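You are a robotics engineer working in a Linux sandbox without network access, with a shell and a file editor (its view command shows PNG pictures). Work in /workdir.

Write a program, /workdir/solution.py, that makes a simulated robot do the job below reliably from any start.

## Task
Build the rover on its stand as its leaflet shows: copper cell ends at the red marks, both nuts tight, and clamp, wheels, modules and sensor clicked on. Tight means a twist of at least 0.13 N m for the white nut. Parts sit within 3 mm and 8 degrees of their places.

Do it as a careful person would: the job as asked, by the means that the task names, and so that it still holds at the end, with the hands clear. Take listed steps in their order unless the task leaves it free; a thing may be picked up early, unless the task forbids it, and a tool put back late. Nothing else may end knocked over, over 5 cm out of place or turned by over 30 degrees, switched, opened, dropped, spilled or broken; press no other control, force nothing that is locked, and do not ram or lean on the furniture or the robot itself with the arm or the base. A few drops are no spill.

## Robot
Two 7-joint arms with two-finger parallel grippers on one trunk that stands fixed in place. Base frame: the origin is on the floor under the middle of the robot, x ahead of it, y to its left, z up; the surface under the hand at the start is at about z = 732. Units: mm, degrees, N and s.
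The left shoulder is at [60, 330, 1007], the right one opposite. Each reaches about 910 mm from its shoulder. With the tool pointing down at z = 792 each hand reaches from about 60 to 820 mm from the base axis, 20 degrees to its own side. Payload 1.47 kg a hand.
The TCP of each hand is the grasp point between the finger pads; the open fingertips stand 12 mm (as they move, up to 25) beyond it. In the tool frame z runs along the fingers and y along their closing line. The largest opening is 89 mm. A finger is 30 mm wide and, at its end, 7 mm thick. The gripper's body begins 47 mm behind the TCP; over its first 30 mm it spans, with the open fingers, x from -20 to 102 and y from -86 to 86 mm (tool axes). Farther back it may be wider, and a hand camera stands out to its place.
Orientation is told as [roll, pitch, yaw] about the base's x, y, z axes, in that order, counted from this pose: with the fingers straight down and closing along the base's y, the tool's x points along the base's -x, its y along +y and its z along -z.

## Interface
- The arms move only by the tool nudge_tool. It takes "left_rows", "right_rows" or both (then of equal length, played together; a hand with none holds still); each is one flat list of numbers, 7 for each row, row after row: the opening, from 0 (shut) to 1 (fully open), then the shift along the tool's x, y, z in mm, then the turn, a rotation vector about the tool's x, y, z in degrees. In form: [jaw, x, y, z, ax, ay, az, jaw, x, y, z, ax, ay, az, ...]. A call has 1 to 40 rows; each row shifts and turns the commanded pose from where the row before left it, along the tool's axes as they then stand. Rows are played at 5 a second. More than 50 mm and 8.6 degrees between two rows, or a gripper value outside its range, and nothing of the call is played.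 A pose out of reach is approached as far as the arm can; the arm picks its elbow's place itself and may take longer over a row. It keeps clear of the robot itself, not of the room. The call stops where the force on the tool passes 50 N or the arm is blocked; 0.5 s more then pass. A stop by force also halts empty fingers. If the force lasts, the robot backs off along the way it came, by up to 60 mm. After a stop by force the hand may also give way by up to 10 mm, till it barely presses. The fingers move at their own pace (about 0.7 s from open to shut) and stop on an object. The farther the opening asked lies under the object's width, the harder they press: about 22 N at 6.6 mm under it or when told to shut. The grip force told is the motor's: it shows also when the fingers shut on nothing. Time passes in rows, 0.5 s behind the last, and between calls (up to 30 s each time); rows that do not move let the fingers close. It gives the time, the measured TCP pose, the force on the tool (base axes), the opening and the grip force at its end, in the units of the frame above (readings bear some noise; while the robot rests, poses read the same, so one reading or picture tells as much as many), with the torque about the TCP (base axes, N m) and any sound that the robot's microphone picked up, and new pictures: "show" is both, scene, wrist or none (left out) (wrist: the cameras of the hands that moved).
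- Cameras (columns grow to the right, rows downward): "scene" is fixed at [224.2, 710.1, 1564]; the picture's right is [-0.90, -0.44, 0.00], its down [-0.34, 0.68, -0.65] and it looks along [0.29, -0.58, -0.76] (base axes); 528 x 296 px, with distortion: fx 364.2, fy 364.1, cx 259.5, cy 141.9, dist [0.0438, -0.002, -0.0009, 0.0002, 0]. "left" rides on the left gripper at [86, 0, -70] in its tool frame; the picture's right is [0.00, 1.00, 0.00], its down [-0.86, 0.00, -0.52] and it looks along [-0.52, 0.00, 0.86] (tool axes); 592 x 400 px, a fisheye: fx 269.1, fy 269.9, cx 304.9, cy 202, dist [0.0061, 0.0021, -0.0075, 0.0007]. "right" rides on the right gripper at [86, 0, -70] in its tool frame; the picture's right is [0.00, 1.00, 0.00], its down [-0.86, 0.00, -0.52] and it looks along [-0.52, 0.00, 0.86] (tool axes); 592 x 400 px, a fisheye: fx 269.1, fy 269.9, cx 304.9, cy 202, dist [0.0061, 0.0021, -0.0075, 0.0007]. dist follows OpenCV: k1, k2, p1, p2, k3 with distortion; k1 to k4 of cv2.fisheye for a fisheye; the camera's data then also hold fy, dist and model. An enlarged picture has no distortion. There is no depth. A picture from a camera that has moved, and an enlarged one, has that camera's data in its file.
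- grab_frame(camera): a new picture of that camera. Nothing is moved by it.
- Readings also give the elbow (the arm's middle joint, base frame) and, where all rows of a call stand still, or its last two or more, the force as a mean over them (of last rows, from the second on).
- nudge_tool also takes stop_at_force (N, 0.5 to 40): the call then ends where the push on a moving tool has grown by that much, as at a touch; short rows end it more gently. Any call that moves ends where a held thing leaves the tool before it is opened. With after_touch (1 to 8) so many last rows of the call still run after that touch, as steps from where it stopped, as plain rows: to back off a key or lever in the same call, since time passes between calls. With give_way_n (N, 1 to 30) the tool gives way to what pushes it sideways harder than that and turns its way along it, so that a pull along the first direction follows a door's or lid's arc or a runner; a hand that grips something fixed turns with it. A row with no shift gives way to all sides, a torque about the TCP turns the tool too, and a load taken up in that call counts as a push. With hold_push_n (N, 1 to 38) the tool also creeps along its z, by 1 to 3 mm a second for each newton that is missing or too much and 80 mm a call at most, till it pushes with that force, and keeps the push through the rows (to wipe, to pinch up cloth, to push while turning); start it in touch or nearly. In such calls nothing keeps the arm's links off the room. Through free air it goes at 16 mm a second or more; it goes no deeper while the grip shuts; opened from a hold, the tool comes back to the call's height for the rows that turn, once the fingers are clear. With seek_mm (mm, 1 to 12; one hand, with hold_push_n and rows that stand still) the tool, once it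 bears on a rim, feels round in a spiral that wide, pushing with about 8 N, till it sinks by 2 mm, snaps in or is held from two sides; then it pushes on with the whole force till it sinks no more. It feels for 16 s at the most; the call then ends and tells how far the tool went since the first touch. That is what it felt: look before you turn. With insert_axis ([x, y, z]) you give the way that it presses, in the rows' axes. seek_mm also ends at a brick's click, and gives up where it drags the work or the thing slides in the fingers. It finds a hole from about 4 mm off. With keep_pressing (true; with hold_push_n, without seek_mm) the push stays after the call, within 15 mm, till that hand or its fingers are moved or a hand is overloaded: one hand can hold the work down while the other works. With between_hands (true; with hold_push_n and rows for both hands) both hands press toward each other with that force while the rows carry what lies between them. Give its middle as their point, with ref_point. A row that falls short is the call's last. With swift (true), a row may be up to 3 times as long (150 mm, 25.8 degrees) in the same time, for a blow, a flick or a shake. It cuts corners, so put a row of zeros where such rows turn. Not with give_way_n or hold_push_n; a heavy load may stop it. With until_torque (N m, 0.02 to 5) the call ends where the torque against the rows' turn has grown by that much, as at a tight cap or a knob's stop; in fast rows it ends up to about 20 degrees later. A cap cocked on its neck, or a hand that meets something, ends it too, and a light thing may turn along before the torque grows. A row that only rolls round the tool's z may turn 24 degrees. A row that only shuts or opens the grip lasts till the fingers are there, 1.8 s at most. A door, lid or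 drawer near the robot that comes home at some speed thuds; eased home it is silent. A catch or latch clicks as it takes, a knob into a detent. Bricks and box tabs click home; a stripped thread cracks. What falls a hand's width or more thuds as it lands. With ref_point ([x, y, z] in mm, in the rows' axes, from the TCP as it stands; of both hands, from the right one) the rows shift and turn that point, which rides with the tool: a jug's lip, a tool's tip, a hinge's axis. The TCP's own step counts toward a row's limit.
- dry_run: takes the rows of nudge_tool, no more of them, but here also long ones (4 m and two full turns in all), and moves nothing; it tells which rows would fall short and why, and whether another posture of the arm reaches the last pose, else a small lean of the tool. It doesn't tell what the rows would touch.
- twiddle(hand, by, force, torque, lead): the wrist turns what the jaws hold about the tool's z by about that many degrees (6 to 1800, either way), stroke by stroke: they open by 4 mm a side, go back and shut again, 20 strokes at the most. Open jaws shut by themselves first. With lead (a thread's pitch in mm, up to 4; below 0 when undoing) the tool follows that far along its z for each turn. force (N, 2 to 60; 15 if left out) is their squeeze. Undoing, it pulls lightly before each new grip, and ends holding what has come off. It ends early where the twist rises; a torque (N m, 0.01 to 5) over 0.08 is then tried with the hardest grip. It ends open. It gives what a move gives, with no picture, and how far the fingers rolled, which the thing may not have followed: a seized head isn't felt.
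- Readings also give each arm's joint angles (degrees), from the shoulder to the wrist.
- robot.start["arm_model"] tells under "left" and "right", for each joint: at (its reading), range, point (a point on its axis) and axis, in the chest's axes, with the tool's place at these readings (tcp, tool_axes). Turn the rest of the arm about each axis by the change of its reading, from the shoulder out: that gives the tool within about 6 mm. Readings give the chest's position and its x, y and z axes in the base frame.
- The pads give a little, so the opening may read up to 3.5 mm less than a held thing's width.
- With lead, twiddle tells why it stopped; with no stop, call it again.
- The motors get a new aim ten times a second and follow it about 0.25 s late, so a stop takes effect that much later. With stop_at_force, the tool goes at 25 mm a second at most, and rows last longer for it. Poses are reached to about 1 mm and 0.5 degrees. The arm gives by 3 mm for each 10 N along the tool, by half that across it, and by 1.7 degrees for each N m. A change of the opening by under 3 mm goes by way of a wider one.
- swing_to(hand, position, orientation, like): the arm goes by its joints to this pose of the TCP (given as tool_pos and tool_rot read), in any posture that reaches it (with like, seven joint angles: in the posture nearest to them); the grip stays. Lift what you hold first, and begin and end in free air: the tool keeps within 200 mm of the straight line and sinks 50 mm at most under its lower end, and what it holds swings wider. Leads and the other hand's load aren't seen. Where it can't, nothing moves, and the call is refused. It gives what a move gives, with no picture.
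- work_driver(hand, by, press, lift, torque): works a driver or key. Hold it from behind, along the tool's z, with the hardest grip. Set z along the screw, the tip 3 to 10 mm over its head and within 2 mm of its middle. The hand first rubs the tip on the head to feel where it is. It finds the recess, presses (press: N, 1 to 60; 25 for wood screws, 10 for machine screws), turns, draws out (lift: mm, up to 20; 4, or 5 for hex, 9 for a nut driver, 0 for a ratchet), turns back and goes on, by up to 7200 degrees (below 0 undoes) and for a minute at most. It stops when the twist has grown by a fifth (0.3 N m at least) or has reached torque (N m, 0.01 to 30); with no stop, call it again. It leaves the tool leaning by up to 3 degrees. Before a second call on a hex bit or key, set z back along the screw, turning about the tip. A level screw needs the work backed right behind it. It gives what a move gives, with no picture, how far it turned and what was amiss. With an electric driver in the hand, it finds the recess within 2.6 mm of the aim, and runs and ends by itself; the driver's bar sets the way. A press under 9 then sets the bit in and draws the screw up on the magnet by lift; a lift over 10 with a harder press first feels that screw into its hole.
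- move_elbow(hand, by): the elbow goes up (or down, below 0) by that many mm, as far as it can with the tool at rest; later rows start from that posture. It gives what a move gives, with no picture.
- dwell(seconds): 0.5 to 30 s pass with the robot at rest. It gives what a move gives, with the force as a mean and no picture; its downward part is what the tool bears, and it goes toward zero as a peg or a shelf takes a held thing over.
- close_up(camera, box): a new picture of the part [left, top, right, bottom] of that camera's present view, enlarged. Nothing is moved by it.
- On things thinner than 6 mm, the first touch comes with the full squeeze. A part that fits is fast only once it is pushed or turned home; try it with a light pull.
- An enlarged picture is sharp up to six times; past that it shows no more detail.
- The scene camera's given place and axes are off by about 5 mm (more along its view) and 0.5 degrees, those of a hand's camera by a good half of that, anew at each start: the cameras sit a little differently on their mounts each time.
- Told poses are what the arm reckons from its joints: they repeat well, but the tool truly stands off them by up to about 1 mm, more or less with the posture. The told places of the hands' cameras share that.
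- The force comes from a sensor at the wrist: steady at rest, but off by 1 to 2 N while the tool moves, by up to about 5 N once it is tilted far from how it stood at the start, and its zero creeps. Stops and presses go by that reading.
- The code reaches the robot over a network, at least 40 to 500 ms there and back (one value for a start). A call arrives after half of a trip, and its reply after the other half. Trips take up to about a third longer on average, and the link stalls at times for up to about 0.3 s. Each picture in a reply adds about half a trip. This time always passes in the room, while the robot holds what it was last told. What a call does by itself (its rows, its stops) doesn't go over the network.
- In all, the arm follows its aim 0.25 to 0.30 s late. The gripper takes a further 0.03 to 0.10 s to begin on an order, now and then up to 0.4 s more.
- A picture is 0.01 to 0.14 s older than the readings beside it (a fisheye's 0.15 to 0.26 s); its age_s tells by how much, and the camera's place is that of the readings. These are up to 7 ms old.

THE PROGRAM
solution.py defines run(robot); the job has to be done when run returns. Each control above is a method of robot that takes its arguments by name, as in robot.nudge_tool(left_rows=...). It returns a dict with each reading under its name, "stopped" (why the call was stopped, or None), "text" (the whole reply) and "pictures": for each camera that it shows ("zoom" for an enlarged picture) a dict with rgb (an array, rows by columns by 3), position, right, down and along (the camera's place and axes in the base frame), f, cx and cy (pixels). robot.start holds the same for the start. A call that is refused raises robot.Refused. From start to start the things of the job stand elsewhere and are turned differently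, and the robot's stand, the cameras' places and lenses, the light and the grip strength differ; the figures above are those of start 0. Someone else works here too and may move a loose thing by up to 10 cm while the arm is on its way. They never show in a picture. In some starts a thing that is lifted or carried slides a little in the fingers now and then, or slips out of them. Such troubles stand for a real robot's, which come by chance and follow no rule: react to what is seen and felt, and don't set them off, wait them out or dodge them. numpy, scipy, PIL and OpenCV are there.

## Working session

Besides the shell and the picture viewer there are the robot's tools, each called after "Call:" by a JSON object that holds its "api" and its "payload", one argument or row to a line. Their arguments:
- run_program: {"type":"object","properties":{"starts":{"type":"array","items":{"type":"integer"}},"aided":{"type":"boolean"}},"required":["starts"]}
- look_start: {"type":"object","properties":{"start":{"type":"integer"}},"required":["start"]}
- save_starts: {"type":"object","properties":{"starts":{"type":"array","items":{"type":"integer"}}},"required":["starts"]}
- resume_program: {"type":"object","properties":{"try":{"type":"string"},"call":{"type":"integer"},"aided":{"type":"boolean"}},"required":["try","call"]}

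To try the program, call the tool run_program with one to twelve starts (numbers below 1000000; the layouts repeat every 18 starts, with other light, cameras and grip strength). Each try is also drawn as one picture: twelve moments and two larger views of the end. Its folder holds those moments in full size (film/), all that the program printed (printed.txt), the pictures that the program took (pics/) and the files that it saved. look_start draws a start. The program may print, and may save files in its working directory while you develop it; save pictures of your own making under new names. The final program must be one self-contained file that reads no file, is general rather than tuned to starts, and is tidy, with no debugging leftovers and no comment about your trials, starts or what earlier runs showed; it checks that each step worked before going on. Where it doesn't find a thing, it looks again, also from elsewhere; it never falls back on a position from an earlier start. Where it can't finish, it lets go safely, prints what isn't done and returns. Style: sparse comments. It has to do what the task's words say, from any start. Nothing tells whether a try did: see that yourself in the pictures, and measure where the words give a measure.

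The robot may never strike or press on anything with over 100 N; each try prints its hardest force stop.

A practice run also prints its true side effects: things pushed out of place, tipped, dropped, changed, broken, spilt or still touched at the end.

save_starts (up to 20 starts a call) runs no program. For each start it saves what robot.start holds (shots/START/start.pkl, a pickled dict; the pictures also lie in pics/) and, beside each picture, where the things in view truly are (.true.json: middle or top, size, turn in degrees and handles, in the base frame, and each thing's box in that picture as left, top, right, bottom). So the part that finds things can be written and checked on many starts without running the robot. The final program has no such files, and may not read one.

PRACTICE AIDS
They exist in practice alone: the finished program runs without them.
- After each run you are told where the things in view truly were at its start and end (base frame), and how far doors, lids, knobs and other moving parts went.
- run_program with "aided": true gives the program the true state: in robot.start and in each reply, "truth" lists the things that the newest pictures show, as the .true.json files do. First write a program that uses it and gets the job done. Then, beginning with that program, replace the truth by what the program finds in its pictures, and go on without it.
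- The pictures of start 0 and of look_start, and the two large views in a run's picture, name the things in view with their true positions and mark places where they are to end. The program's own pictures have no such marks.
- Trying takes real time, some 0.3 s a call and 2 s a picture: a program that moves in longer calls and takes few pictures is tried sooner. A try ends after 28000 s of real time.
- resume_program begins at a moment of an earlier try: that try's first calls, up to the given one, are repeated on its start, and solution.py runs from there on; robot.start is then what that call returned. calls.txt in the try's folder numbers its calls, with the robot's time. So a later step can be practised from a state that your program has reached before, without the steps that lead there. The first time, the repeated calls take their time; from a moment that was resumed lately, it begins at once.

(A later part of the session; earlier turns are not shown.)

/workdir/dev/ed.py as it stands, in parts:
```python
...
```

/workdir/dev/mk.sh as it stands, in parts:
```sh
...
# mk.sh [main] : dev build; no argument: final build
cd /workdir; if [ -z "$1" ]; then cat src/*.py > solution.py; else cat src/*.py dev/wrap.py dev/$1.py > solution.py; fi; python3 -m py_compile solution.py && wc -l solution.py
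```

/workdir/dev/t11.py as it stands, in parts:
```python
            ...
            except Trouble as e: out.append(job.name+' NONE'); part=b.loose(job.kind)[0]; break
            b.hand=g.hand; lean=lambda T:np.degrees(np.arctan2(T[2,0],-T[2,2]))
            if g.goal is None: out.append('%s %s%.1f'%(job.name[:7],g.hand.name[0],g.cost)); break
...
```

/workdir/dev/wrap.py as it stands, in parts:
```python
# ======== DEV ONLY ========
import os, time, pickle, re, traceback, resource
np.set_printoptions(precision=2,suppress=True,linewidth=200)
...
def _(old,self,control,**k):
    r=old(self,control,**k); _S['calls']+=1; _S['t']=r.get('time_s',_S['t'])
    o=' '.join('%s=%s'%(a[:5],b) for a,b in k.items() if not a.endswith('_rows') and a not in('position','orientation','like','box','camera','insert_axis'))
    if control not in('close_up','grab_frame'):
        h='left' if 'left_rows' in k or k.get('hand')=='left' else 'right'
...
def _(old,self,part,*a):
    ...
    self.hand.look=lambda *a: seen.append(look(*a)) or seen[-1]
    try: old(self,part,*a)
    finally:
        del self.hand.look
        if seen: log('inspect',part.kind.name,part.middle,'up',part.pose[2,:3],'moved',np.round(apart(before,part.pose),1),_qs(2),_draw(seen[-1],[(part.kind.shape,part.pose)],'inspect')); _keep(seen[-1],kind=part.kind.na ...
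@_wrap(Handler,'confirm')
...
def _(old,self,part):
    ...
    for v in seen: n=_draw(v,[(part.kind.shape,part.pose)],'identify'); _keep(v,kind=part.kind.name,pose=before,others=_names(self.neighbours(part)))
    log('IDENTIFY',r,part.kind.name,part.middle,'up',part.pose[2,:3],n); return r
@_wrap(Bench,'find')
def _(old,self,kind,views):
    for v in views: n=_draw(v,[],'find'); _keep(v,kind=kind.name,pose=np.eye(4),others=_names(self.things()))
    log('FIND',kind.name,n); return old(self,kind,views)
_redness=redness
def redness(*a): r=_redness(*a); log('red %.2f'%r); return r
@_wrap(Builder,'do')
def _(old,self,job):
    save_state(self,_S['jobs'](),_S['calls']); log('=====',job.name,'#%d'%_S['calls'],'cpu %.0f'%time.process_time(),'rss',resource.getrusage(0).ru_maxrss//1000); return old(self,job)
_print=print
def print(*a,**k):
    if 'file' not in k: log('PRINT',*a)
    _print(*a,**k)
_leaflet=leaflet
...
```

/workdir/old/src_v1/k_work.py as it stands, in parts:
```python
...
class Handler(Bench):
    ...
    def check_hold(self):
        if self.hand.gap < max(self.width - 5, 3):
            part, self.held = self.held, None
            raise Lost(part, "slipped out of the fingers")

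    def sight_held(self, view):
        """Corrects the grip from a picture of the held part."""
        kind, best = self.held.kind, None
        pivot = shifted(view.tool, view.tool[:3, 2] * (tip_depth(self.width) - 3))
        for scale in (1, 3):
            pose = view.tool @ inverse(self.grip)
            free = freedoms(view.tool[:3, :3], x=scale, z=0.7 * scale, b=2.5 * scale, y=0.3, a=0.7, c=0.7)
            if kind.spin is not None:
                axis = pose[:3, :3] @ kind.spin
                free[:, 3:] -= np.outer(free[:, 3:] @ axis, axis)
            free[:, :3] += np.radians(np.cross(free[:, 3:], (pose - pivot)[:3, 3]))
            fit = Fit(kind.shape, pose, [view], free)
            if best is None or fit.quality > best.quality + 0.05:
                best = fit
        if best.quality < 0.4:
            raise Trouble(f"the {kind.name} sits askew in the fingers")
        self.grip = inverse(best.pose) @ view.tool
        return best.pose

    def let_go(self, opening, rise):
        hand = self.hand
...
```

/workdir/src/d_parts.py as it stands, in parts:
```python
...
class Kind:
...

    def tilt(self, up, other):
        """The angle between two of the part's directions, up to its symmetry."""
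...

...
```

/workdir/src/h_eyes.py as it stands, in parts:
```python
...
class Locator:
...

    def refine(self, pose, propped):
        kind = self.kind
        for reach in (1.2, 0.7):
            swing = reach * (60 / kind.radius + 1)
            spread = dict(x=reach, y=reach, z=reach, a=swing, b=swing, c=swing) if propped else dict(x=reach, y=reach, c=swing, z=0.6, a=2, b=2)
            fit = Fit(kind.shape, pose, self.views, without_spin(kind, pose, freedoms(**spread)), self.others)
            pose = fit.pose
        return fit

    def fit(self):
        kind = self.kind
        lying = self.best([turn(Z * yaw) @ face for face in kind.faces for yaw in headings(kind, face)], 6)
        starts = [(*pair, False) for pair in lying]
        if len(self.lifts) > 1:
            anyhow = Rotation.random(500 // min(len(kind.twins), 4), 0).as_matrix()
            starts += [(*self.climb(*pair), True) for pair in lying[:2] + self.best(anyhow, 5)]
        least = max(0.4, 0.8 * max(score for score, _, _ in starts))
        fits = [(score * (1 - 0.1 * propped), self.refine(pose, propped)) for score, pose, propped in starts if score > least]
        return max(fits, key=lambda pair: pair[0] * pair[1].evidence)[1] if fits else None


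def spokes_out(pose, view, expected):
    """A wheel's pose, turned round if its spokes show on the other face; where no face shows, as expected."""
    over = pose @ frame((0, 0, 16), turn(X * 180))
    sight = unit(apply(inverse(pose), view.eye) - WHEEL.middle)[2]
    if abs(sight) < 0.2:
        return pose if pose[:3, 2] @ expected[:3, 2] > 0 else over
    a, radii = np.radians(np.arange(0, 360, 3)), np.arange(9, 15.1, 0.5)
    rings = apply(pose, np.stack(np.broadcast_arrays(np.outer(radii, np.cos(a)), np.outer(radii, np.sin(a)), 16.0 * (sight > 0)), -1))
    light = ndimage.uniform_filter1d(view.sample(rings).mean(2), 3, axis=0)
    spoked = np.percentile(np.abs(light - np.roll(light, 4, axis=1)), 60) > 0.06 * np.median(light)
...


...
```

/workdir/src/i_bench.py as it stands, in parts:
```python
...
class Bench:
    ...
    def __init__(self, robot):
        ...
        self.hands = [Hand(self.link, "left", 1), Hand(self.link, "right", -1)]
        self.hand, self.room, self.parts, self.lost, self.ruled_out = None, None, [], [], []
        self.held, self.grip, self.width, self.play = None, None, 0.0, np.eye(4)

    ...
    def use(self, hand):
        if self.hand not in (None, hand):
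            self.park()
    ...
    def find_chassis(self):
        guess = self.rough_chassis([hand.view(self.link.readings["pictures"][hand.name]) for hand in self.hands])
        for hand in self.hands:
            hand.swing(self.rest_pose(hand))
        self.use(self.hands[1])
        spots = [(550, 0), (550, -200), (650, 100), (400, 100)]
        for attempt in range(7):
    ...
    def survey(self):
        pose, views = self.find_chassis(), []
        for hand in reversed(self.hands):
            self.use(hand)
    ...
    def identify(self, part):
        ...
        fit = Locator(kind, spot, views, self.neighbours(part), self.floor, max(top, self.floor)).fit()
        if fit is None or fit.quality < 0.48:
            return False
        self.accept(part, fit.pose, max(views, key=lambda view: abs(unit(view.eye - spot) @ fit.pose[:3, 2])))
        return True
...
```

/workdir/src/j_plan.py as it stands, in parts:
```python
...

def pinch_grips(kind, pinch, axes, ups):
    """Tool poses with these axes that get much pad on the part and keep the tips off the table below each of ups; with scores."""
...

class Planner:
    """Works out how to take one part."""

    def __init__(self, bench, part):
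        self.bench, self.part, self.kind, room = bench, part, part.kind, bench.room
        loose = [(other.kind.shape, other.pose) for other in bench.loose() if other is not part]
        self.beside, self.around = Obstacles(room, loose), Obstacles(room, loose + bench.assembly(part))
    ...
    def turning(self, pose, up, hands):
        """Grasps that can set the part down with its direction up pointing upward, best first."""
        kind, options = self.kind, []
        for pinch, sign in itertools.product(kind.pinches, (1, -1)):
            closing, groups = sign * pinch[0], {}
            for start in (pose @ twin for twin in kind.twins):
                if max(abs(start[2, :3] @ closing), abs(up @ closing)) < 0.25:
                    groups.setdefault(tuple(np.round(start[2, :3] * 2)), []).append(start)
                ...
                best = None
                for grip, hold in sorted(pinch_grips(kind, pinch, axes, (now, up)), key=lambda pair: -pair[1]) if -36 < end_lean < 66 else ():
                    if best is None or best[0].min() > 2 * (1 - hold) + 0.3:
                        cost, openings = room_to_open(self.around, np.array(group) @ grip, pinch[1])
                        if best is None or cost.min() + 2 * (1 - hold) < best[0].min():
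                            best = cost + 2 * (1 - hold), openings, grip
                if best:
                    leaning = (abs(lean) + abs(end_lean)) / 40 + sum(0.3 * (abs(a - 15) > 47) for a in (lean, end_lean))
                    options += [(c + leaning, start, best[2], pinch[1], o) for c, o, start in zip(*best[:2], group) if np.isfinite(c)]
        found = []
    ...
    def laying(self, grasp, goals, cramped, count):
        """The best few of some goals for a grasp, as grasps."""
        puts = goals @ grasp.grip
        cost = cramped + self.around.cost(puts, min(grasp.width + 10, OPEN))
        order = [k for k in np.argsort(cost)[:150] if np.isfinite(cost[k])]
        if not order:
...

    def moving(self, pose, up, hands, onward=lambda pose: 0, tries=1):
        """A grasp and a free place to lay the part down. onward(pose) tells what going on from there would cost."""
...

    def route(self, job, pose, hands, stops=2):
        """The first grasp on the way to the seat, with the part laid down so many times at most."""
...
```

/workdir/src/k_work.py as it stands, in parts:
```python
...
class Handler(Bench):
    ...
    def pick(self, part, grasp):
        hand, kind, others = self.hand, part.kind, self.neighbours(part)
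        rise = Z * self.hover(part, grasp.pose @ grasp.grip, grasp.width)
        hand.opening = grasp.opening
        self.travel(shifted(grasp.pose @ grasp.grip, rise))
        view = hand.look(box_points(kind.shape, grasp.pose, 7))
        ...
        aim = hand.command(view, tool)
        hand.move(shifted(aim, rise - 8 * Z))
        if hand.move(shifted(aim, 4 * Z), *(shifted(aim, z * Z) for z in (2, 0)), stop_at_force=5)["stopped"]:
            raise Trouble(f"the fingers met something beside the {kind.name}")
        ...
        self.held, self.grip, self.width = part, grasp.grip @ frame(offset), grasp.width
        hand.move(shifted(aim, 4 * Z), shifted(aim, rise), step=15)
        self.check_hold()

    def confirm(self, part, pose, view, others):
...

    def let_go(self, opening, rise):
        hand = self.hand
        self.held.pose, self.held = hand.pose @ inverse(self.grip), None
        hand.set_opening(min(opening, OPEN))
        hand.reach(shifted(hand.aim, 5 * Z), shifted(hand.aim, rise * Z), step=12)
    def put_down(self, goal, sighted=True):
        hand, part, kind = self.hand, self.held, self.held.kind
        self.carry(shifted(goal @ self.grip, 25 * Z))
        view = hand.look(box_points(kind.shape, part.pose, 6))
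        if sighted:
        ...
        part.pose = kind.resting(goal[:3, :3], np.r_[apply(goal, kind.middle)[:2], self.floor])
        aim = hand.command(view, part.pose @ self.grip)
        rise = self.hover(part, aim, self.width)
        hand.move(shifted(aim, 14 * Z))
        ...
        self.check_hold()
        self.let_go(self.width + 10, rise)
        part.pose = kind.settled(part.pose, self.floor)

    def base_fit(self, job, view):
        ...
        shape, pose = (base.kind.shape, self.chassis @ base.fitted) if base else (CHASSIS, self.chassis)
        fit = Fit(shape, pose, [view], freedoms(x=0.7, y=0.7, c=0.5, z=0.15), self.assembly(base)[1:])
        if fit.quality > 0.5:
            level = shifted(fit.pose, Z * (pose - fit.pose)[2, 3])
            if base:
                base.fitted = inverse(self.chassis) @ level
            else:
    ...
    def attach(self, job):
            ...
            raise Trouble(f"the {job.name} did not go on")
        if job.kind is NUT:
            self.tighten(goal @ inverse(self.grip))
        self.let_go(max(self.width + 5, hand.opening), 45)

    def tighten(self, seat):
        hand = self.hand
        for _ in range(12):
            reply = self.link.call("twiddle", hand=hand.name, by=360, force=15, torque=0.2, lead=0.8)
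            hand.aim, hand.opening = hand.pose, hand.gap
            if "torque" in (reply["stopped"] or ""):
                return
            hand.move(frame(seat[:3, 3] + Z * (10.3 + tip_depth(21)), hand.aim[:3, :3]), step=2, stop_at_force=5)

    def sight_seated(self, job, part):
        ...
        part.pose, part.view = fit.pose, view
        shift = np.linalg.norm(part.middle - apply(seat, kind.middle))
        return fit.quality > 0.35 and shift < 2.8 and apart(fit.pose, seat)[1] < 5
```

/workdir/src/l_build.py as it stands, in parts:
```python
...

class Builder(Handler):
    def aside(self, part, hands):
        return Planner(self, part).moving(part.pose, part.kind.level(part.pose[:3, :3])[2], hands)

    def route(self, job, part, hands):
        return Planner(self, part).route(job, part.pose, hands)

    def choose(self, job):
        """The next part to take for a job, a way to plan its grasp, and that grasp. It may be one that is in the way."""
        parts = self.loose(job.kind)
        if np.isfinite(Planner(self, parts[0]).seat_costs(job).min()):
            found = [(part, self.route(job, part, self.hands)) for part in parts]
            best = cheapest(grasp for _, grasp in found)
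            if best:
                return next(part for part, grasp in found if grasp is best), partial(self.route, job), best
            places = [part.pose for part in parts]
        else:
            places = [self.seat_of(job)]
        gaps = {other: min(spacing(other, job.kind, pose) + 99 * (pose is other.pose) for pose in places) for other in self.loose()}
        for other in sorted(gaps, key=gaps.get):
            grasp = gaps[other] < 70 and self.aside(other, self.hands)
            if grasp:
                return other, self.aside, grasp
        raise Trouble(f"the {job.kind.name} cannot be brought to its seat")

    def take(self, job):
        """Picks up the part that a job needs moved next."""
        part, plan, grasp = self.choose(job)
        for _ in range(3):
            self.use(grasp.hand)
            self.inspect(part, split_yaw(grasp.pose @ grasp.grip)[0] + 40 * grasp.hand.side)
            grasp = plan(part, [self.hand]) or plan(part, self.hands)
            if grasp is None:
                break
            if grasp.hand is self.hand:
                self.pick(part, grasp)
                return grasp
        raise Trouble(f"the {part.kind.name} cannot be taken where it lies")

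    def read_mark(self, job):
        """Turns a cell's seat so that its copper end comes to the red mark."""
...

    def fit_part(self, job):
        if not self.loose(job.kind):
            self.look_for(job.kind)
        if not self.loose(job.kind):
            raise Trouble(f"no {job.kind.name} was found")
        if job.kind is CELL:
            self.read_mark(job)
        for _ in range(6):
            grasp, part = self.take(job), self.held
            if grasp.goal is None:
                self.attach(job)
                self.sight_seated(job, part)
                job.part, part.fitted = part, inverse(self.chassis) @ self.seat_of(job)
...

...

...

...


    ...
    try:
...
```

View /tmp/a.png

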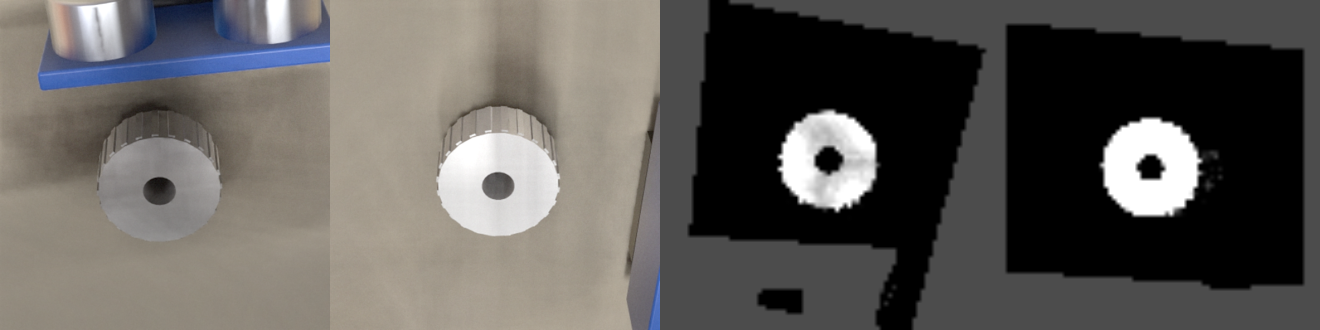

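```bash
cd /workdir && cat > /tmp/e3.py <<'EOF'
exec(open('/workdir/dev/ed.py').read())
between('src/h_eyes.py','    def refine(self','def spokes_out','''    def refine(self, pose, propped):
        kind = self.kind
        for reach in (1.2, 0.7):
            swing = reach * (60 / kind.radius + 1)
            spread = dict(x=reach, y=reach, z=reach, a=swing, b=swing, c=swing) if propped else dict(x=reach, y=reach, c=swing, z=0.6, a=2, b=2)
            fit = Fit(kind.shape, pose, self.views, without_spin(kind, pose, freedoms(**spread)), self.others)
            pose = fit.pose
        return fit

    def starts(self):
        """Batches of scored poses, from the likeliest on; each says whether the part is propped."""
        kind = self.kind
        lying = [pair for face in kind.faces for pair in self.best([turn(Z * yaw) @ face for yaw in headings(kind, face)], 3)]
        yield lying, False
        anyhow = self.best(Rotation.random(600 // min(len(kind.twins), 4), 0).as_matrix(), 30)
        yield [self.climb(*pair) for pair in sorted(lying, key=lambda pair: -pair[0])[:3] + anyhow[:5]], True
        yield anyhow[5:], True

    def fit(self):
        found, least = [], 0.4
        for starts, propped in self.starts():
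            least = max(least, 0.75 * max((score for score, _ in starts), default=0))
            found += [(score * (1 - 0.1 * propped), self.refine(pose, propped)) for score, pose in starts if score > least]
            best = max(found, key=lambda pair: pair[0] * pair[1].evidence)[1] if found else None
            if best and best.quality > 0.55 and (propped or len(self.lifts) == 1):
                break
        return best if best and best.quality > 0.48 else None


''')
sub('src/i_bench.py','''        if fit is None or fit.quality < 0.48:
            return False
        self.accept(part, fit.pose, max(''','''        if fit is None or any(np.linalg.norm(apply(fit.pose, kind.middle) - apply(pose, kind.middle)) < 12
                              for shape, pose in self.things(part) if shape is kind.shape):
            return False
        self.accept(part, fit.pose, max(''')
# planner
between('src/j_plan.py','def pinch_grips','class Planner','''def pinch_grips(kind, pinch, axes, now, later):
    """Tool poses with these axes that get much pad on the part, with their costs, best first.

    The tips stay off the table while the part's direction now points up, and if possible while later does."""
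    _, width, middle, half = pinch
    face = np.array(list(itertools.product(*(np.linspace(-h, h, 7 + int(h / 5) if h else 1) for h in half)))) @ axes
    slide, depth = (grid.ravel() for grid in np.meshgrid(np.arange(-14, 15.0) * max(1, half.max() / 20), np.arange(-8, 11, 0.5)))
    covered = ramp(15 - np.abs(face[:, 0] - slide[:, None]), 1, 4) * ramp(depth[:, None] - face[:, 2], 0.5, 3)
    hold = covered.mean(1) * max(1, half.max() / 15) - 0.006 * np.abs(slide) - 0.003 * np.abs(depth - 4)
    tips = middle + slide[:, None] * axes[:, 0] + depth[:, None] * axes[:, 2]
    sunk, drop = ((kind.corners @ up).min() + 2.2 - tips @ up + np.abs(up @ axes) @ (15, width / 2 + 7, 0) for up in (now, later))
    cost = 2 * (1 - hold) + 3 * ramp(hold, 0.25, 0.12) + np.where(drop > 0, 2 + drop / 5, 0)
    cost[(sunk > 0) | (drop > 14) | (hold < 0.12)] = np.inf
    best = cost.argmin()
    picks = {np.where((np.abs(slide - slide[best] - aside) < 1.2) & (depth <= depth[best] - back), cost, np.inf).argmin()
             for aside in (0, -7, 7, -16, 16, -28, 28) for back in (-99, 2, 4)}
    return [(frame(tips[k] - axes[:, 2] * tip_depth(width), axes), cost[k]) for k in sorted(picks, key=cost.__getitem__) if cost[k] < cost[best] + 1.5]


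def clear_of_table(tool, width, floor):
    """The tool's pose, raised if the fingertips would reach the table."""
    return shifted(tool, Z * max(0, floor + 1.2 - apply(tool, hand_points(round(width))[0])[:, 2].min()))


''')
sub('src/j_plan.py','''                if max(abs(start[2, :3] @ closing), abs(up @ closing)) < 0.25:''','''                if abs(start[2, :3] @ closing) < 0.6 and abs(up @ closing) < 0.25:''')
sub('src/j_plan.py','''                for grip, hold in sorted(pinch_grips(kind, pinch, axes, (now, up)), key=lambda pair: -pair[1]) if -36 < end_lean < 66 else ():
                    if best is None or best[0].min() > 2 * (1 - hold) + 0.3:
                        cost, openings = room_to_open(self.around, np.array(group) @ grip, pinch[1])
                        if best is None or cost.min() + 2 * (1 - hold) < best[0].min():
                            best = cost + 2 * (1 - hold), openings, grip
                if best:
                    leaning = (abs(lean) + abs(end_lean)) / 40 + sum(0.3 * (abs(a - 15) > 47) for a in (lean, end_lean))
''','''                for grip, weakness in pinch_grips(kind, pinch, axes, now, up) if -36 < end_lean < 66 else ():
                    if best is None or best[0].min() > weakness + 0.3:
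                        cost, openings = room_to_open(self.around, np.array(group) @ grip, pinch[1])
                        if best is None or cost.min() + weakness < best[0].min():
                            best = cost + weakness, openings, grip
                if best:
                    leaning = (abs(lean) + abs(end_lean)) / 40 + sum(0.3 * (abs(a - 15) > 47) for a in (lean, end_lean)) + 3 * abs(now @ closing)
''')
sub('src/j_plan.py','''        puts = goals @ grasp.grip
        cost = cramped''','''        puts = goals @ grasp.grip
        puts += clear_of_table(puts[0], grasp.width, self.bench.room.floor) - puts[0]
        cost = cramped''')
between('src/j_plan.py','    def route(self',None,'''    def route(self, job, pose):
        """The first grasp on the way to the seat. A part that lies on the wrong face is turned face by face."""
        kind, hands, wanted = self.kind, self.bench.hands, job.seat[2, :3]
        faces = sorted([wanted, *kind.ups], key=lambda up: kind.tilt(up, wanted))

        def seating(goal):
            return cheapest([self.fitting(job, goal, hands)])

        def turning_on(goal):
            limit = min(kind.tilt(T[2, :3], wanted) for T in (pose, goal))
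            nearer = (self.turning(goal, up, hands) for up in faces if kind.tilt(up, wanted) < max(limit - 10, 1))
            return next((grasps[0] for grasps in nearer if grasps), None)

        best = self.fitting(job, pose, self.hands)
        if best is None or best.cost > 5:
            best = cheapest([best, self.moving(pose, wanted, seating, 12)])
        for up in faces:
            best = best or self.moving(pose, up, turning_on, 6)
        return best
''')
between('src/j_plan.py','    def moving(self','    def route(self','''    def moving(self, pose, up, onward=None, tries=1):
        """A grasp and a free place to lay the part down. onward(pose) gives the grasp that would go on from there."""
        grasps = self.turning(pose, up, self.hands)[:4]
        if not grasps or not len(self.spots):
            return None
        places, best = self.places(self.kind.released(pose[2, :3], up), pose[:3, 3]), None
        ranked = sorted((option for grasp in grasps for option in self.laying(grasp, *places, tries)), key=lambda grasp: grasp.cost)
        for count, grasp in enumerate(ranked[:2 * tries]):
            if best and count >= tries / 3:
                break
            if onward:
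                later = onward(self.kind.settled(grasp.goal, self.bench.room.floor))
                grasp.cost += 1 + later.cost if later else np.inf
            best = cheapest([best, grasp])
        return best

''')
sub('src/j_plan.py','''        kind, options = self.kind, []
        for pinch, sign''','''        kind, options, up = self.kind, [], self.kind.released(pose[2, :3], up)
        for pinch, sign''')
sub('src/j_plan.py','''        def seating(goal):
            return cheapest([self.fitting(job, goal, hands)])

''','')
sub('src/j_plan.py','self.moving(pose, wanted, seating, 12)','self.moving(pose, wanted, lambda goal: self.fitting(job, goal, hands), 12)')
sub('src/j_plan.py','''    """Works out how to take one part."""

    def __init__(self, bench, part):
        self.bench, self.part, self.kind, room = bench, part, part.kind, bench.room
''','''    """Works out how one of some hands can take a part."""

    def __init__(self, bench, part, hands=()):
        self.bench, self.part, self.kind, self.hands, room = bench, part, part.kind, hands, bench.room
''')
sub('src/d_parts.py','''    def tilt(self''','''    def released(self, now, up):
        """The direction that points up when the part is let go, so that it comes to lie with another one up."""
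        return unit(up + unit(np.round(now)) * np.tan(np.radians(self.tips)))

    def tilt(self''')
# handling
sub('src/k_work.py','''        rise = Z * self.hover(part, grasp.pose @ grasp.grip, grasp.width)
        hand.opening = grasp.opening
        self.travel(shifted(grasp.pose @ grasp.grip, rise))''','''        tool = grasp.pose @ grasp.grip
        rise, back = self.hover(part, tool, grasp.width), (Z - tool[:3, 1] * tool[2, 1]) / (1 - tool[2, 1] ** 2)
        hand.opening = grasp.opening
        self.travel(shifted(tool, back * rise))''')
sub('src/k_work.py','''        hand.move(shifted(aim, rise - 8 * Z))
        if hand.move(shifted(aim, 4 * Z), *(shifted(aim, z * Z) for z in (2, 0)), stop_at_force=5)["stopped"]:''','''        hand.move(shifted(aim, back * (rise - 8)))
        if hand.move(*(shifted(aim, back * z) for z in (4, 2, 0)), stop_at_force=5)["stopped"]:''')
sub('src/k_work.py','''        hand.move(shifted(aim, 4 * Z), shifted(aim, rise), step=15)
        self.check_hold()
''','''        out = self.way_out(part, tool)
        hand.move(shifted(aim, 2 * Z), shifted(aim, out + 4 * Z), shifted(aim, out + rise * Z), step=15)
        self.check_hold()

    def way_out(self, part, tool):
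        """The level shift that brings a part on the table out from under the rover."""
        roof, around, points = Obstacles(self.room, self.assembly()), self.obstacles(part), part.kind.points
        if part.bottom > self.floor + 12 or roof.gaps(part.pose, points, roof.tight)[0] > -12:
            return np.zeros(3)
        beside = Obstacles(self.room, [(other.kind.shape, other.pose) for other in self.loose() if other is not part])
        shifts = np.array([turn(Z * yaw)[0] * length for length in range(3, 60, 3) for yaw in range(0, 360, 15)])
        poses, further = (np.array([shifted(part.pose, shift + unit(shift) * more + 4 * Z) for shift in shifts]) for more in (0, 3))
        cost = (np.linalg.norm(shifts, axis=1) + 200 * (roof.gaps(poses, points, roof.tight)[0] < -12) + 60 * (beside.gaps(further, points, beside.tight)[0] < 0)
                + np.minimum(5 * around.cost(further @ inverse(part.pose) @ tool, self.width), 80))
        return (further[cost.argmin()] - part.pose)[:3, 3] * (1, 1, 0)
''')
sub('src/k_work.py','''        self.carry(shifted(goal @ self.grip, 25 * Z))
        view = hand.look(box_points(kind.shape, part.pose, 6))''','''        self.carry(shifted(clear_of_table(goal @ self.grip, self.width, self.floor), 25 * Z))
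        view = hand.look(box_points(kind.shape, part.pose, 6))''')
sub('src/k_work.py','''        aim = hand.command(view, part.pose @ self.grip)
''','''        aim = hand.command(view, clear_of_table(part.pose @ self.grip, self.width, self.floor))
''')
sub('src/k_work.py','''        self.let_go(self.width + 10, rise)
        part.pose = kind.settled(part.pose, self.floor)
''','''        dropped = part.bottom > self.floor + 2
        self.let_go(self.width + 10, rise)
        part.pose = kind.settled(part.pose, self.floor)
        if (dropped or not sighted or not kind.steady) and not self.identify(part):
            raise Lost(part, "did not stay where it was laid")
''')
sub('src/k_work.py','''        fit = Fit(shape, pose, [view], freedoms(x=0.7, y=0.7, c=0.5, z=0.15), self.assembly(base)[1:])
        if fit.quality > 0.5:''','''        fit = Fit(shape, pose, [view], freedoms(x=0.7, y=0.7, c=0.5, z=0.15), self.assembly(base)[1:])
        if fit.quality < 0.35:
            wide = Fit(shape, pose, [view], freedoms(x=4, y=4, c=2.5, z=0.5, a=0.5, b=0.5), self.assembly(base)[1:])
            fit = wide if wide.quality > 0.5 else fit
        if fit.quality > 0.5:''')
sub('src/k_work.py','''        if job.kind is NUT:
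            self.tighten(goal @ inverse(self.grip))
        self.let_go(max(self.width + 5, hand.opening), 45)

    def tighten(self, seat):
        hand = self.hand
        for _ in range(12):
            reply = self.link.call("twiddle", hand=hand.name, by=360, force=15, torque=0.2, lead=0.8)
            hand.aim, hand.opening = hand.pose, hand.gap
            if "torque" in (reply["stopped"] or ""):
                return
            hand.move(frame(seat[:3, 3] + Z * (10.3 + tip_depth(21)), hand.aim[:3, :3]), step=2, stop_at_force=5)
''','''        part, self.held = self.held, None
        part.pose = hand.pose @ inverse(self.grip)
        firm = job.kind is not NUT or self.tighten(goal @ inverse(self.grip))
        self.withdraw(max(self.width + 5, hand.opening), 45)
        if not firm:
            raise Trouble(f"the {job.name} did not come tight")
        if not job.clicks and not self.sight_seated(job, part):
            if not self.identify(part):
                raise Lost(part, "did not stay on its seat")
            if not job.kind.lies_at(part.pose, self.seat_of(job)):
                raise Trouble(f"the {job.name} sits askew")

    def tighten(self, seat):
        """Whether the nut in the fingers could be turned until it was tight."""
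        hand = self.hand
        for _ in range(12):
            reply = self.link.call("twiddle", hand=hand.name, by=360, force=15, torque=0.2, lead=0.8)
            hand.aim, hand.opening = hand.pose, hand.gap
            if "torque" in (reply["stopped"] or ""):
                return True
            hand.move(frame(seat[:3, 3] + Z * (10.3 + tip_depth(21)), hand.aim[:3, :3]), step=2, stop_at_force=5)
        return False
''')
sub('src/k_work.py','''    def let_go(self, opening, rise):
        hand = self.hand
        self.held.pose, self.held = hand.pose @ inverse(self.grip), None
''','''    def withdraw(self, opening, rise):
        hand = self.hand
''')
sub('src/k_work.py','''        dropped = part.bottom > self.floor + 2
        self.let_go(self.width + 10, rise)
        part.pose = kind.settled(part.pose, self.floor)
        if (dropped or not sighted or not kind.steady) and not self.identify(part):
''','''        may_topple = part.bottom > self.floor + 2 or not sighted or kind not in (MOTOR, WHEEL)
        part.pose, self.held = kind.settled(part.pose, self.floor), None
        self.withdraw(self.width + 10, rise)
        if may_topple and not self.identify(part):
''')
between('src/k_work.py','        shift = np.linalg.norm(part.middle - apply(seat',None,'''        return fit.quality > 0.35 and kind.lies_at(fit.pose, seat)
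''')
# building
between('src/l_build.py','class Builder','    def read_mark','''class Builder(Handler):
    def aside(self, part, hands):
        planner = Planner(self, part, hands)
        grasps = (planner.moving(part.pose, up) for up in sorted(part.kind.ups, key=lambda up: part.kind.tilt(up, part.pose[2, :3])))
        return next(filter(None, grasps), None)

    def route(self, job, part, hands):
        return Planner(self, part, hands).route(job, part.pose)

    def choose(self, job):
        """The next part to take for a job, a way to plan its grasp, and that grasp. It may be one that is in the way.

        A part that has fallen onto the rover goes first."""
        parts = [part for part in self.loose(job.kind) if np.isfinite(Planner(self, part).seat_costs(job).min())]
        found = [(part, grasp) for part in parts for grasp in [self.route(job, part, self.hands)] if grasp]
        if found:
            part, grasp = min(found, key=lambda pair: pair[1].cost - 20 * (pair[0].bottom > self.floor + STAND - 5))
            return part, partial(self.route, job), grasp
        places = [part.pose for part in parts] or [self.seat_of(job)]
        gaps = {other: min(spacing(other, job.kind, pose) + 99 * (pose is other.pose) for pose in places) for other in self.loose()}
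        for other in sorted(gaps, key=gaps.get):
            grasp = gaps[other] < 70 and self.aside(other, self.hands)
            if grasp:
                return other, self.aside, grasp
        if parts:
            raise Lost(parts[0], "cannot be taken as it seems to lie")
        raise Trouble(f"the seat of the {job.name} is blocked")

    def take(self, job):
        """Picks up the part that a job needs moved next."""
        part, plan, grasp = self.choose(job)
        for _ in range(3):
            self.use(grasp.hand)
            if not self.inspect(part, split_yaw(grasp.pose @ grasp.grip)[0] + 40 * grasp.hand.side) and not self.identify(part):
                raise Lost(part, "is not where it was")
            grasp = plan(part, [self.hand]) or plan(part, self.hands)
            if grasp is None:
                break
            if grasp.hand is self.hand:
                self.pick(part, grasp)
                return grasp
        raise Trouble(f"the {part.kind.name} cannot be taken where it lies")

''')
between('src/l_build.py','    def fit_part','    def lay_aside','''    def fit_part(self, job):
        if not self.loose(job.kind):
            self.look_for(job.kind)
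        if not self.loose(job.kind):
            raise Trouble(f"no {job.kind.name} was found")
        if job.kind is CELL:
            self.read_mark(job)
        part = self.fallen_home(job) or self.put_on(job)
        job.part, part.fitted = part, inverse(self.chassis) @ self.seat_of(job)

    def fallen_home(self, job):
        """A part that already lies on a seat where it needs no push or turn."""
        if not job.clicks and job.kind is not NUT:
            return next((part for part in self.loose(job.kind) if job.kind.lies_at(part.pose, self.seat_of(job))), None)

    def put_on(self, job):
        for _ in range(7):
            grasp, part = self.take(job), self.held
            if grasp.goal is None:
                self.attach(job)
                return part
            self.put_down(grasp.goal)
        raise Trouble(f"the {job.kind.name} would not lie as needed")

''')
between('src/l_build.py','    def stand_clear',None,'''    def stand_clear(self):
        """After trouble: lifts the hand and lays down what it holds."""
        hand = self.hand
        hand.aim = hand.pose
        hand.play([STILL] * 2)
        if self.held:
            self.check_hold()
        hand.move(shifted(hand.aim, Z * np.clip(TABLE_HEIGHT + 110 - hand.aim[2, 3], 0, 50)), step=12)
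        if hand.contorted:
            self.park()
        if self.held:
            self.check_hold()
            self.lay_aside()

    def persist(self, name, step, tries):
        """Carries out a step; after trouble it stands clear, looks for what was lost and tries again."""
        trouble = None
        for _ in range(tries):
            try:
                if trouble:
                    self.stand_clear()
                while self.lost:
                    part = self.lost.pop()
                    self.look_for(part.kind, part.middle)
                return step()
            except (Trouble, ValueError) as new:
                trouble = new
                print(f"{name}: {trouble}")
                self.hand.setbacks.append(self.hand.goal)
                if isinstance(trouble, Lost):
                    self.parts.remove(trouble.part)
                    self.lost.append(trouble.part)
                    self.ruled_out = []
        raise trouble

    def retire(self):
        """Lays down what is held and takes the hand away."""
        for _ in range(3):
            with suppress(Trouble, ValueError):
                self.stand_clear()
                return self.park()


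def run(robot):
    builder, jobs = Builder(robot), leaflet()
    try:
        builder.persist("survey", builder.survey, 4)
        for job in jobs:
            builder.persist(job.name, partial(builder.fit_part, job), 12)
        print("The rover is built.")
    except (Trouble, ValueError) as trouble:
        print(f"Stopped, as {trouble}. Not done:", ", ".join(job.name for job in jobs if job.part is None))
    finally:
        builder.retire()
''')
sub('src/i_bench.py','self.hand, self.room, self.parts, self.lost, self.ruled_out = None, None, [], [], []','self.hand, self.room, self.parts, self.lost, self.ruled_out = self.hands[1], None, [], [], []')
sub('src/i_bench.py','if self.hand not in (None, hand):','if self.hand is not hand:')
sub('src/i_bench.py','''        pose, views = self.find_chassis(), []
''','''        self.room, self.parts = None, []
        pose, views = self.find_chassis(), []
''')
sub('src/i_bench.py','''        guess = self.rough_chassis([hand.view(self.link.readings["pictures"][hand.name]) for hand in self.hands])
        for hand in self.hands:
            hand.swing(self.rest_pose(hand))
        self.use(self.hands[1])
''','''        guess = self.rough_chassis([hand.look() for hand in self.hands])
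        for hand in self.hands:
            hand.swing(self.rest_pose(hand))
        self.use(self.hands[1])
''')
EOF
python3 /tmp/e3.py && cat > dev/t22.py <<'EOF'
exec(open('/workdir/dev/lib.py').read())
b,jobs=state(sorted(glob.glob('runs/016_start18/state_*.gz'),key=lambda f:int(f.split('_')[-1][:-3]))[0])
for h in b.hands: h.setbacks=[]
b.parts=[]; rng=np.random.default_rng(0); done=set()
for job in jobs:
    k=job.kind
    if k.name in done or (sys.argv[1:] and k.name not in sys.argv[1:]): continue
    done.add(k.name)
    if job.base: job.base.part=Part(job.base.kind,np.eye(4)); job.base.part.fitted=job.base.seat
    for face in k.faces:
        out=[]; t=time.time()
        for spot in ((450,-120),(600,300)):
            p=Part(k,k.resting(turn(Z*rng.uniform(0,360))@face,np.array([*spot,b.floor]))); b.parts=[p]; seq=[]
            for n in range(5):
                g=b.route(job,p,b.hands)
                if g is None: seq.append('X'); break
                if g.goal is None: seq.append('fit%.0f'%g.cost); break
                lean=lambda T:round(np.degrees(np.arctan2(T[2,0],-T[2,2])))
                put=g.goal@g.grip; drop=(clear_of_table(put,g.width,b.room.floor)-put)[2,3]
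                p.pose=k.settled(g.goal,b.floor); seq.append('w%.0f:%d>%d d%.0f @%.0f'%(g.width,lean(g.pose@g.grip),lean(put),drop,k.tilt(p.pose[2,:3],job.seat[2,:3])))
            out.append(', '.join(seq))
        print(k.name,face[2],' | '.join(out),'%.0fs'%(time.time()-t),flush=True)
EOF
nproc; (python3 dev/t22.py motor clamp wheel > /tmp/o1 2>&1 & python3 dev/t22.py holder cell deck nut > /tmp/o2 2>&1 & python3 dev/t22.py driver controller sensor > /tmp/o3 2>&1; wait); cat /tmp/o1 /tmp/o2 /tmp/o3
```

```text
2
motor [0. 0. 1.] w64:-30>45 d0 @0, fit0 | w64:-20>55 d0 @0, fit0 2s
motor [1. 0. 0.] w18:45>-30 d0 @0, fit0 | w18:60>-15 d0 @0, fit0 2s
motor [-1.  0.  0.] w18:60>-15 d0 @0, fit0 | w18:50>-25 d0 @0, fit0 2s
motor [0. 1. 0.] w64:-30>45 d0 @90, w64:-10>65 d0 @0, fit0 | w64:-10>65 d0 @90, w64:-20>55 d0 @0, fit0 3s
motor [-0. -1.  0.] fit0 | fit0 0s
motor [ 0.88  0.   -0.48] w18:-30>45 d0 @0, fit0 | w18:-30>45 d0 @0, fit0 2s
motor [-0.3   0.12 -0.94] w64:60>-23 d0 @0, fit0 | w64:-30>53 d5 @0, fit0 2s
motor [-0.3  -0.12 -0.94] w64:-20>47 d0 @0, fit0 | w64:-10>57 d0 @0, fit0 2s
clamp [0. 0. 1.] fit0 | fit0 0s
clamp [1. 0. 0.] w84:-30>60 d11 @0, fit0 | w84:60>-30 d9 @0, fit0 2s
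wheel [0. 0. 1.] w56:60>-30 d0 @0, fit0 | w56:-30>60 d0 @0, fit0 3s
wheel [ 0.  0. -1.] w56:-30>60 d0 @0, fit0 | w56:-30>60 d0 @0, fit0 3s
wheel [-0.92  0.38 -0.  ] fit1 | fit0 0s
holder [0. 0. 1.] fit0 | fit0 0s
holder [ 0.  0. -1.] w73:-25>65 d0 @90, w73:-30>60 d3 @0, fit0 | w73:-25>65 d0 @90, w73:60>-30 d2 @0, fit0 4s
holder [0. 1. 0.] w73:-30>60 d3 @0, fit0 | w73:-30>60 d4 @0, fit0 2s
cell [0. 0. 1.] fit0 | fit0 0s
cell [0. 1. 0.] w14:60>-30 d1 @0, fit0 | w14:60>-30 d1 @0, fit0 2s
deck [0. 0. 1.] fit0 | fit0 0s
deck [ 0.  0. -1.] X | X 2s
nut [0. 0. 1.] fit0 | fit0 0s
nut [ 0.  0. -1.] w21:60>-30 d6 @90, w21:60>-30 d4 @0, fit0 | w21:60>-30 d6 @90, w21:-25>65 d4 @0, fit0 5s
nut [1. 0. 0.] w21:15>-32 d0 @43, w21:0>43 d0 @0, fit0 | w21:-25>65 d4 @0, fit0 4s
nut [-0.68  0.09  0.73] w21:0>43 d0 @0, fit0 | w21:0>43 d0 @0, fit0 3s
driver [0. 0. 1.] fit0 | fit0 0s
driver [ 0.  0. -1.] w36:-20>57 d0 @103, w36:0>52 d0 @51, w36:-20>31 d0 @0, fit0 | w36:-20>57 d0 @103, w36:50>-2 d0 @51, w36:50>-1 d0 @0, fit0 6s
driver [-0.    0.74 -0.67] w19:-30>18 d0 @180, w36:-20>57 d0 @103, w36:0>52 d0 @51, w36:-10>41 d0 @0, fit0 | w19:45>-3 d0 @180, w36:-20>57 d0 @103, w36:50>-2 d0 @51, w36:50>-1 d0 @0, fit0 10s
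driver [-0.98  0.   -0.22] w36:0>52 d0 @51, w36:-10>41 d0 @0, fit0 | w36:50>-2 d0 @51, w36:50>-1 d0 @0, fit0 4s
driver [ 0.78 -0.    0.63] w36:-20>31 d0 @0, fit0 | w36:55>4 d0 @0, fit0 2s
controller [0. 0. 1.] fit1 | fit0 0s
controller [ 0.  0. -1.] w36:0>45 d0 @135, w36:15>-30 d0 @90, w36:15>-24 d0 @51, w36:0>51 d0 @0, fit0 | w36:0>45 d0 @135, w36:65>-19 d0 @51, w36:50>-1 d0 @0, fit0 4s
controller [1. 0. 0.] w36:55>-35 d9 @0, fit0 | w36:-25>65 d1 @0, fit0 1s
controller [-0.71  0.   -0.7 ] w36:30>-15 d0 @90, w36:15>-24 d0 @51, w36:-10>41 d0 @0, fit0 | w36:65>-19 d0 @51, w36:50>-1 d0 @0, fit0 3s
controller [ 0.78 -0.    0.63] w36:30>-21 d0 @0, fit0 | w36:-20>31 d0 @0, fit0 1s
sensor [0. 0. 1.] fit0 | fit0 0s
sensor [1. 0. 0.] w42:55>-35 d0 @0, fit0 | w42:55>-35 d0 @0, fit0 1s
sensor [-1.  0.  0.] w44:0>0 d0 @90, w44:-25>65 d0 @0, fit0 | w44:55>-35 d0 @0, fit0 2s
sensor [-0.23  0.   -0.97] w44:-20>56 d0 @90, w44:-30>60 d0 @0, fit0 | w44:-20>56 d0 @90, w44:60>-30 d0 @0, fit0 2s
```

```bash
cd /workdir && for r in 013 014 015 016; do d=$(ls -d runs/${r}_* | head -1); stat -c '%y %n' $d/solution.py $d/film.png $d/state_*.gz | sort | sed -n '1p;$p' | cut -c1-19,36-; done; cat > /tmp/e4.py <<'EOF'
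exec(open('/workdir/dev/ed.py').read())
sub('dev/wrap.py',"    try: old(self,part,*a)\n    finally:\n        del self.hand.look\n        if seen: log('inspect',","    r=None\n    try: r=old(self,part,*a); return r\n    finally:\n        del self.hand.look\n        if seen: log('inspect' if r else 'NOT inspected',")
sub('dev/wrap.py',"    log('IDENTIFY',r,part.kind.name,part.middle,'up',part.pose[2,:3],n); return r","    log('IDENTIFY',r,part.kind.name,part.middle,'up',part.pose[2,:3],'top',round(_S.get('top',0),1),'q',_S.get('q'),'truth',_truth(self,part),n); return r")
sub('dev/wrap.py',"@_wrap(Bench,'find')\ndef _(old,self,kind,views):","""def _truth(b,part):
    ts=[t for t in _S.get('truth',[]) if part.kind.name in t['name'] and 'centre' in t]
    return min((np.array(t['centre'],float) for t in ts),key=lambda c:np.linalg.norm(c-part.middle),default=None)
@_wrap(Locator,'fit')
def _(old,self):
    t=time.process_time(); r=old(self); _S['top']=self.floor+self.lifts[-1]; _S['q']='%.2f %.0fs'%(r.quality if r else 0,time.process_time()-t); return r
@_wrap(Handler,'way_out')
def _(old,self,*a):
    r=old(self,*a)
    if r.any(): log('WAY OUT',r)
    return r
@_wrap(Bench,'find')
def _(old,self,kind,views,near):""")
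sub('dev/wrap.py',"log('FIND',kind.name,n); return old(self,kind,views)","log('FIND',kind.name,n,'near',near); return old(self,kind,views,near)")
sub('dev/wrap.py',"_S['t']=r.get('time_s',_S['t'])\n","_S['t']=r.get('time_s',_S['t'])\n    if r.get('truth'): _S['truth']=r['truth']\n")
between('dev/wrap.py',"@_wrap(Builder,'do')","_print=print","""@_wrap(Builder,'persist')
def _(old,self,name,step,tries):
    if name!='survey': save_state(self,_S['jobs'](),_S['calls'])
    _S['job']=name; log('=====',name,'#%d'%_S['calls'],'cpu %.0f'%time.process_time(),'rss',resource.getrusage(0).ru_maxrss//1000); return old(self,name,step,tries)
""")
sub('dev/wrap.py',"def print(*a,**k):\n    if 'file' not in k: log('PRINT',*a)","def print(*a,**k):\n    if 'file' not in k: log('PRINT',*a)\n    if 'file' not in k and isinstance(sys.exc_info()[1],ValueError): log(traceback.format_exc())")
sub('dev/wrap.py',"import os, time,","import os, sys, time,")
EOF
python3 /tmp/e4.py; cat > dev/drops.py <<'EOF'
VERBOSE=False
# practice only: lets go of parts in mid-carry so that the recovery is exercised
_D={'todo':set(),'rng':None}
@_wrap(Handler,'carry')
def _(old,self,goal):
    rng=_D['rng']
    if _S['job'] not in _D['todo'] or (self.held.kind in (MOTOR,WHEEL) and rng.random()<0.5): return old(self,goal)
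    _D['todo'].discard(_S['job']); hand=self.hand; reach=hand.reach
    def broken(*path,step):
        k=max(1,int(len(path)*rng.uniform(0.25,1.0))); lean=rng.uniform(-30,65)*(rng.random()<0.7)
        reach(*path[:k],step=step)
        if lean:
            up=shifted(hand.aim,Z*(20 if lean>0 else 35)); T=up@frame(axes=turn(Y*lean))
            if abs(T[2,2])>0.4 and np.isfinite(hand.effort([T])[0]) and np.isfinite(self.obstacles(self.held).cost([T],60)[0]): hand.move(up,T)
        keep=hand.opening; hand.opening=min(OPEN,self.width+14); log('DROP',self.held.kind.name,hand.aim[:3,3],'lean',round(lean))
        hand.move(shifted(hand.aim,unit((goal-hand.aim)[:3,3]*(1,1,0))*40+Z*6),step=10); hand.play([STILL]*2); hand.move(shifted(hand.aim,Z*30)); hand.set_opening(keep)
    hand.reach=broken
    try: old(self,goal)
    finally: del hand.reach
def main(robot):
    seed=int(abs(robot.start['left_tool_pos'][0]*10+robot.start['right_tool_pos'][1]*70+robot.start['pictures']['left']['rgb'].mean()*1000)); _D['rng']=rng=np.random.default_rng(seed)
    b,jobs=Builder(robot),leaflet(); chosen=PICK(jobs,rng); _D['todo']=set(DROPS(chosen,rng)); log('drops',_D['todo'])
    b.persist('survey',b.survey,4)
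    for job in chosen:
        if job.base and job.base.part is None: continue
        try: b.persist(job.name,partial(b.fit_part,job),TRIES)
        except (Trouble,ValueError) as t:
            print('GAVE UP',job.name,t)
            with suppress(Trouble): b.stand_clear()
            b.lost=[]
    b.retire(); print('t',_S['t'],'calls',_S['calls'],'cpu %.0f'%time.process_time())
TRIES=5
EOF
(cat dev/drops.py; cat <<'EOF'
PICK=lambda jobs,rng:[j for j in jobs if j.name in ('left motor','holder','cell 1','deck','rear nut','driver','sensor')]
DROPS=lambda jobs,rng:[j.name for j in jobs if j.name!='deck']
EOF
) > dev/main3.py; dev/mk.sh main3
```

```text
1970-01-01 00:00:00 runs/013_start13/film.png
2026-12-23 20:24:44 runs/013_start13/state_56.gz
1970-01-01 00:00:00 runs/014_start13/film.png
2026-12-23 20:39:58 runs/014_start13/state_190.gz
1970-01-01 00:00:00 runs/015_start13/film.png
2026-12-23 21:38:58 runs/015_start13/state_445.gz
1970-01-01 00:00:00 runs/016_start18/film.png
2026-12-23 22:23:14 runs/016_start18/state_414.gz
2304 solution.py
```

```bash
cd /workdir && sed -i "s/            b.hand=g.hand; lean=/            b.hand=g.hand; b.width=g.width; o=b.way_out(part,g.pose@g.grip); out+=['OUT %s'%o.round()]*bool(o.any()); lean=/" dev/t11.py && (python3 dev/t11.py 1 3 4 5 7 > /tmp/o1 2>&1 & python3 dev/t11.py 8 13 14 15 17 > /tmp/o2 2>&1; wait); cat /tmp/o1 /tmp/o2
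```

```text
start 1 [600.22 -51.33 756.95] 16
   [l 5.9 45>-30 by 184]; left mo l0.0; [l 7.5 -10>65 by 32]; right m l0.0; clamp l0.0; [l 4.2 -30>60 by 17]; left wh l0.0; [ASIDE holder l 1.7 0>0 by 174]; [l 5.1 -30>60 by 121]; right w l0.0; holder l0.1; cell 1 l0.1; cell 2 l0.4; cell 3 r1.0; cell 4 r0.8; deck r1.3; rear nu r0.0; front n r1.0; driver r1.5; control r0.0; sensor r2.7 8.5s
start 3 [500.64  -0.83 757.35] 16
   [l 4.7 -20>55 by 79]; left mo l0.0; [l 4.2 -20>55 by 49]; right m l0.0; clamp l0.6; [l 4.4 -30>60 by 114]; left wh l0.0; [ASIDE holder l 2.2 0>0 by 229]; [l 5.7 -30>60 by 98]; right w l0.5; holder l0.0; cell 1 l0.0; cell 2 l0.1; cell 3 l0.4; cell 4 l0.6; deck l0.0; rear nu l0.9; front n r1.2; [r 2.9 -10>-10 by 95]; driver r0.0; control r0.4; sensor r0.3 9.5s
start 4 [501.87  50.53 758.89] 16
   [l 6.7 45>-30 by 45]; left mo l0.0; [l 5.1 -10>65 by 16]; right m l0.0; clamp r1.8; [l 5.9 -30>60 by 57]; [ASIDE deck l 1.4 0>0 by 181]; left wh l0.0; OUT [-12.   3.   0.]; [ASIDE holder r 3.0 0>0 by 291]; [l 6.9 -30>60 by 162]; right w l0.1; holder r0.8; cell 1 r0.0; cell 2 r0.1; cell 3 r0.5; cell 4 r0.8; deck l0.8; rear nu l0.4; front n l0.5; driver l1.1; control r0.8; sensor r0.1 8.2s
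start 5 [600.37 -48.19 757.26] 16
   [l 6.8 -10>65 by 83]; left mo l0.0; [l 6.2 -10>65 by 23]; right m l0.0; clamp l0.0; [l 4.3 -30>60 by 50]; left wh l0.0; [l 4.4 -30>60 by 59]; right w l0.0; holder l2.7; cell 1 l0.0; cell 2 l0.4; cell 3 l0.9; cell 4 r1.1; deck r1.3; rear nu r1.1; front n r1.5; driver r0.0; control r0.0; sensor r0.0 7.4s
start 7 [551.27   0.3  758.53] 16
   [l 4.4 60>-15 by 60]; left mo l0.0; [l 4.9 -20>55 by 290]; right m l0.0; clamp l0.5; [ASIDE deck l 2.7 -10>-10 by 214]; [l 4.7 -30>60 by 16]; left wh l0.0; [ASIDE holder l 2.0 0>0 by 137]; [l 5.3 -30>60 by 199]; right w l0.0; holder l0.1; cell 1 l0.1; cell 2 l0.0; cell 3 l0.2; cell 4 r1.9; deck l0.8; rear nu l0.6; front n r1.2; driver r1.2; control r0.1; sensor r0.0 9.0s
start 8 [600.31 -48.68 757.65] 16
   [l 5.0 -25>50 by 169]; left mo l0.0; [l 4.9 60>-15 by 179]; right m l0.0; clamp l0.0; [l 4.2 60>-30 by 17]; left wh l0.0; [l 4.4 -30>60 by 67]; right w l0.0; holder l0.1; cell 1 l0.6; cell 2 l0.9; cell 3 r2.6; cell 4 r0.4; deck l2.6; rear nu r0.8; front n r0.6; driver r3.7; control r0.0; sensor r0.0 9.8s
start 13 [500.49 -49.69 757.93] 16
   [l 5.1 45>-30 by 103]; left mo l0.0; [l 4.3 -20>55 by 19]; right m l0.0; clamp l0.4; [ASIDE deck l 1.6 0>0 by 194]; [l 4.9 -30>60 by 48]; left wh l0.0; [l 5.3 -30>60 by 248]; right w l0.0; holder l1.7; cell 1 l0.1; cell 2 l0.7; cell 3 l0.8; cell 4 r1.6; deck r0.5; rear nu r1.6; front n l2.5; driver r0.8; control r0.0; sensor r0.0 8.6s
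start 14 [602.09 -49.33 759.09] 16
   [l 4.9 45>-30 by 18]; left mo l0.0; [l 5.1 60>-15 by 271]; right m l0.0; [l 4.7 0>0 by 73]; clamp l0.0; [l 4.2 -30>60 by 9]; left wh l0.0; [l 4.4 -30>60 by 60]; right w l0.0; holder l0.4; cell 1 l0.1; cell 2 l0.4; cell 3 r1.1; cell 4 r0.7; deck r1.3; rear nu r0.3; front n r0.6; driver r0.8; control r1.0; [r 3.2 0>0 by 76]; sensor r0.0 9.1s
start 15 [651.41  49.97 757.47] 16
   [l 6.4 15>15 by 191]; [l 4.6 -25>50 by 16]; left mo l0.0; [l 5.4 -10>65 by 97]; right m l0.0; clamp l0.5; [l 4.8 -30>60 by 52]; left wh l0.4; [ASIDE holder l 1.7 0>0 by 28]; [l 4.3 60>-30 by 26]; right w l0.0; holder l2.5; cell 1 l0.0; cell 2 l0.0; cell 3 l0.1; cell 4 r0.8; [l 8.6 30>30 by 346]; deck l0.0; rear nu l0.3; front n r0.8; driver r1.2; control r1.4; sensor r0.5 9.7s
start 17 [500.03 -49.73 758.01] 16
   [l 5.0 50>-25 by 23]; left mo l0.0; [r 7.0 45>-30 by 78]; right m l0.8; clamp l0.3; [l 4.3 -30>60 by 59]; left wh l0.0; [l 4.6 -30>60 by 180]; right w l0.0; holder l2.2; cell 1 l0.9; cell 2 l1.1; cell 3 r3.2; cell 4 l1.8; deck r0.8; rear nu r0.4; front n r2.5; [r 3.3 -10>-10 by 55]; driver r0.9; control r0.0; sensor r0.3 10.4s
```

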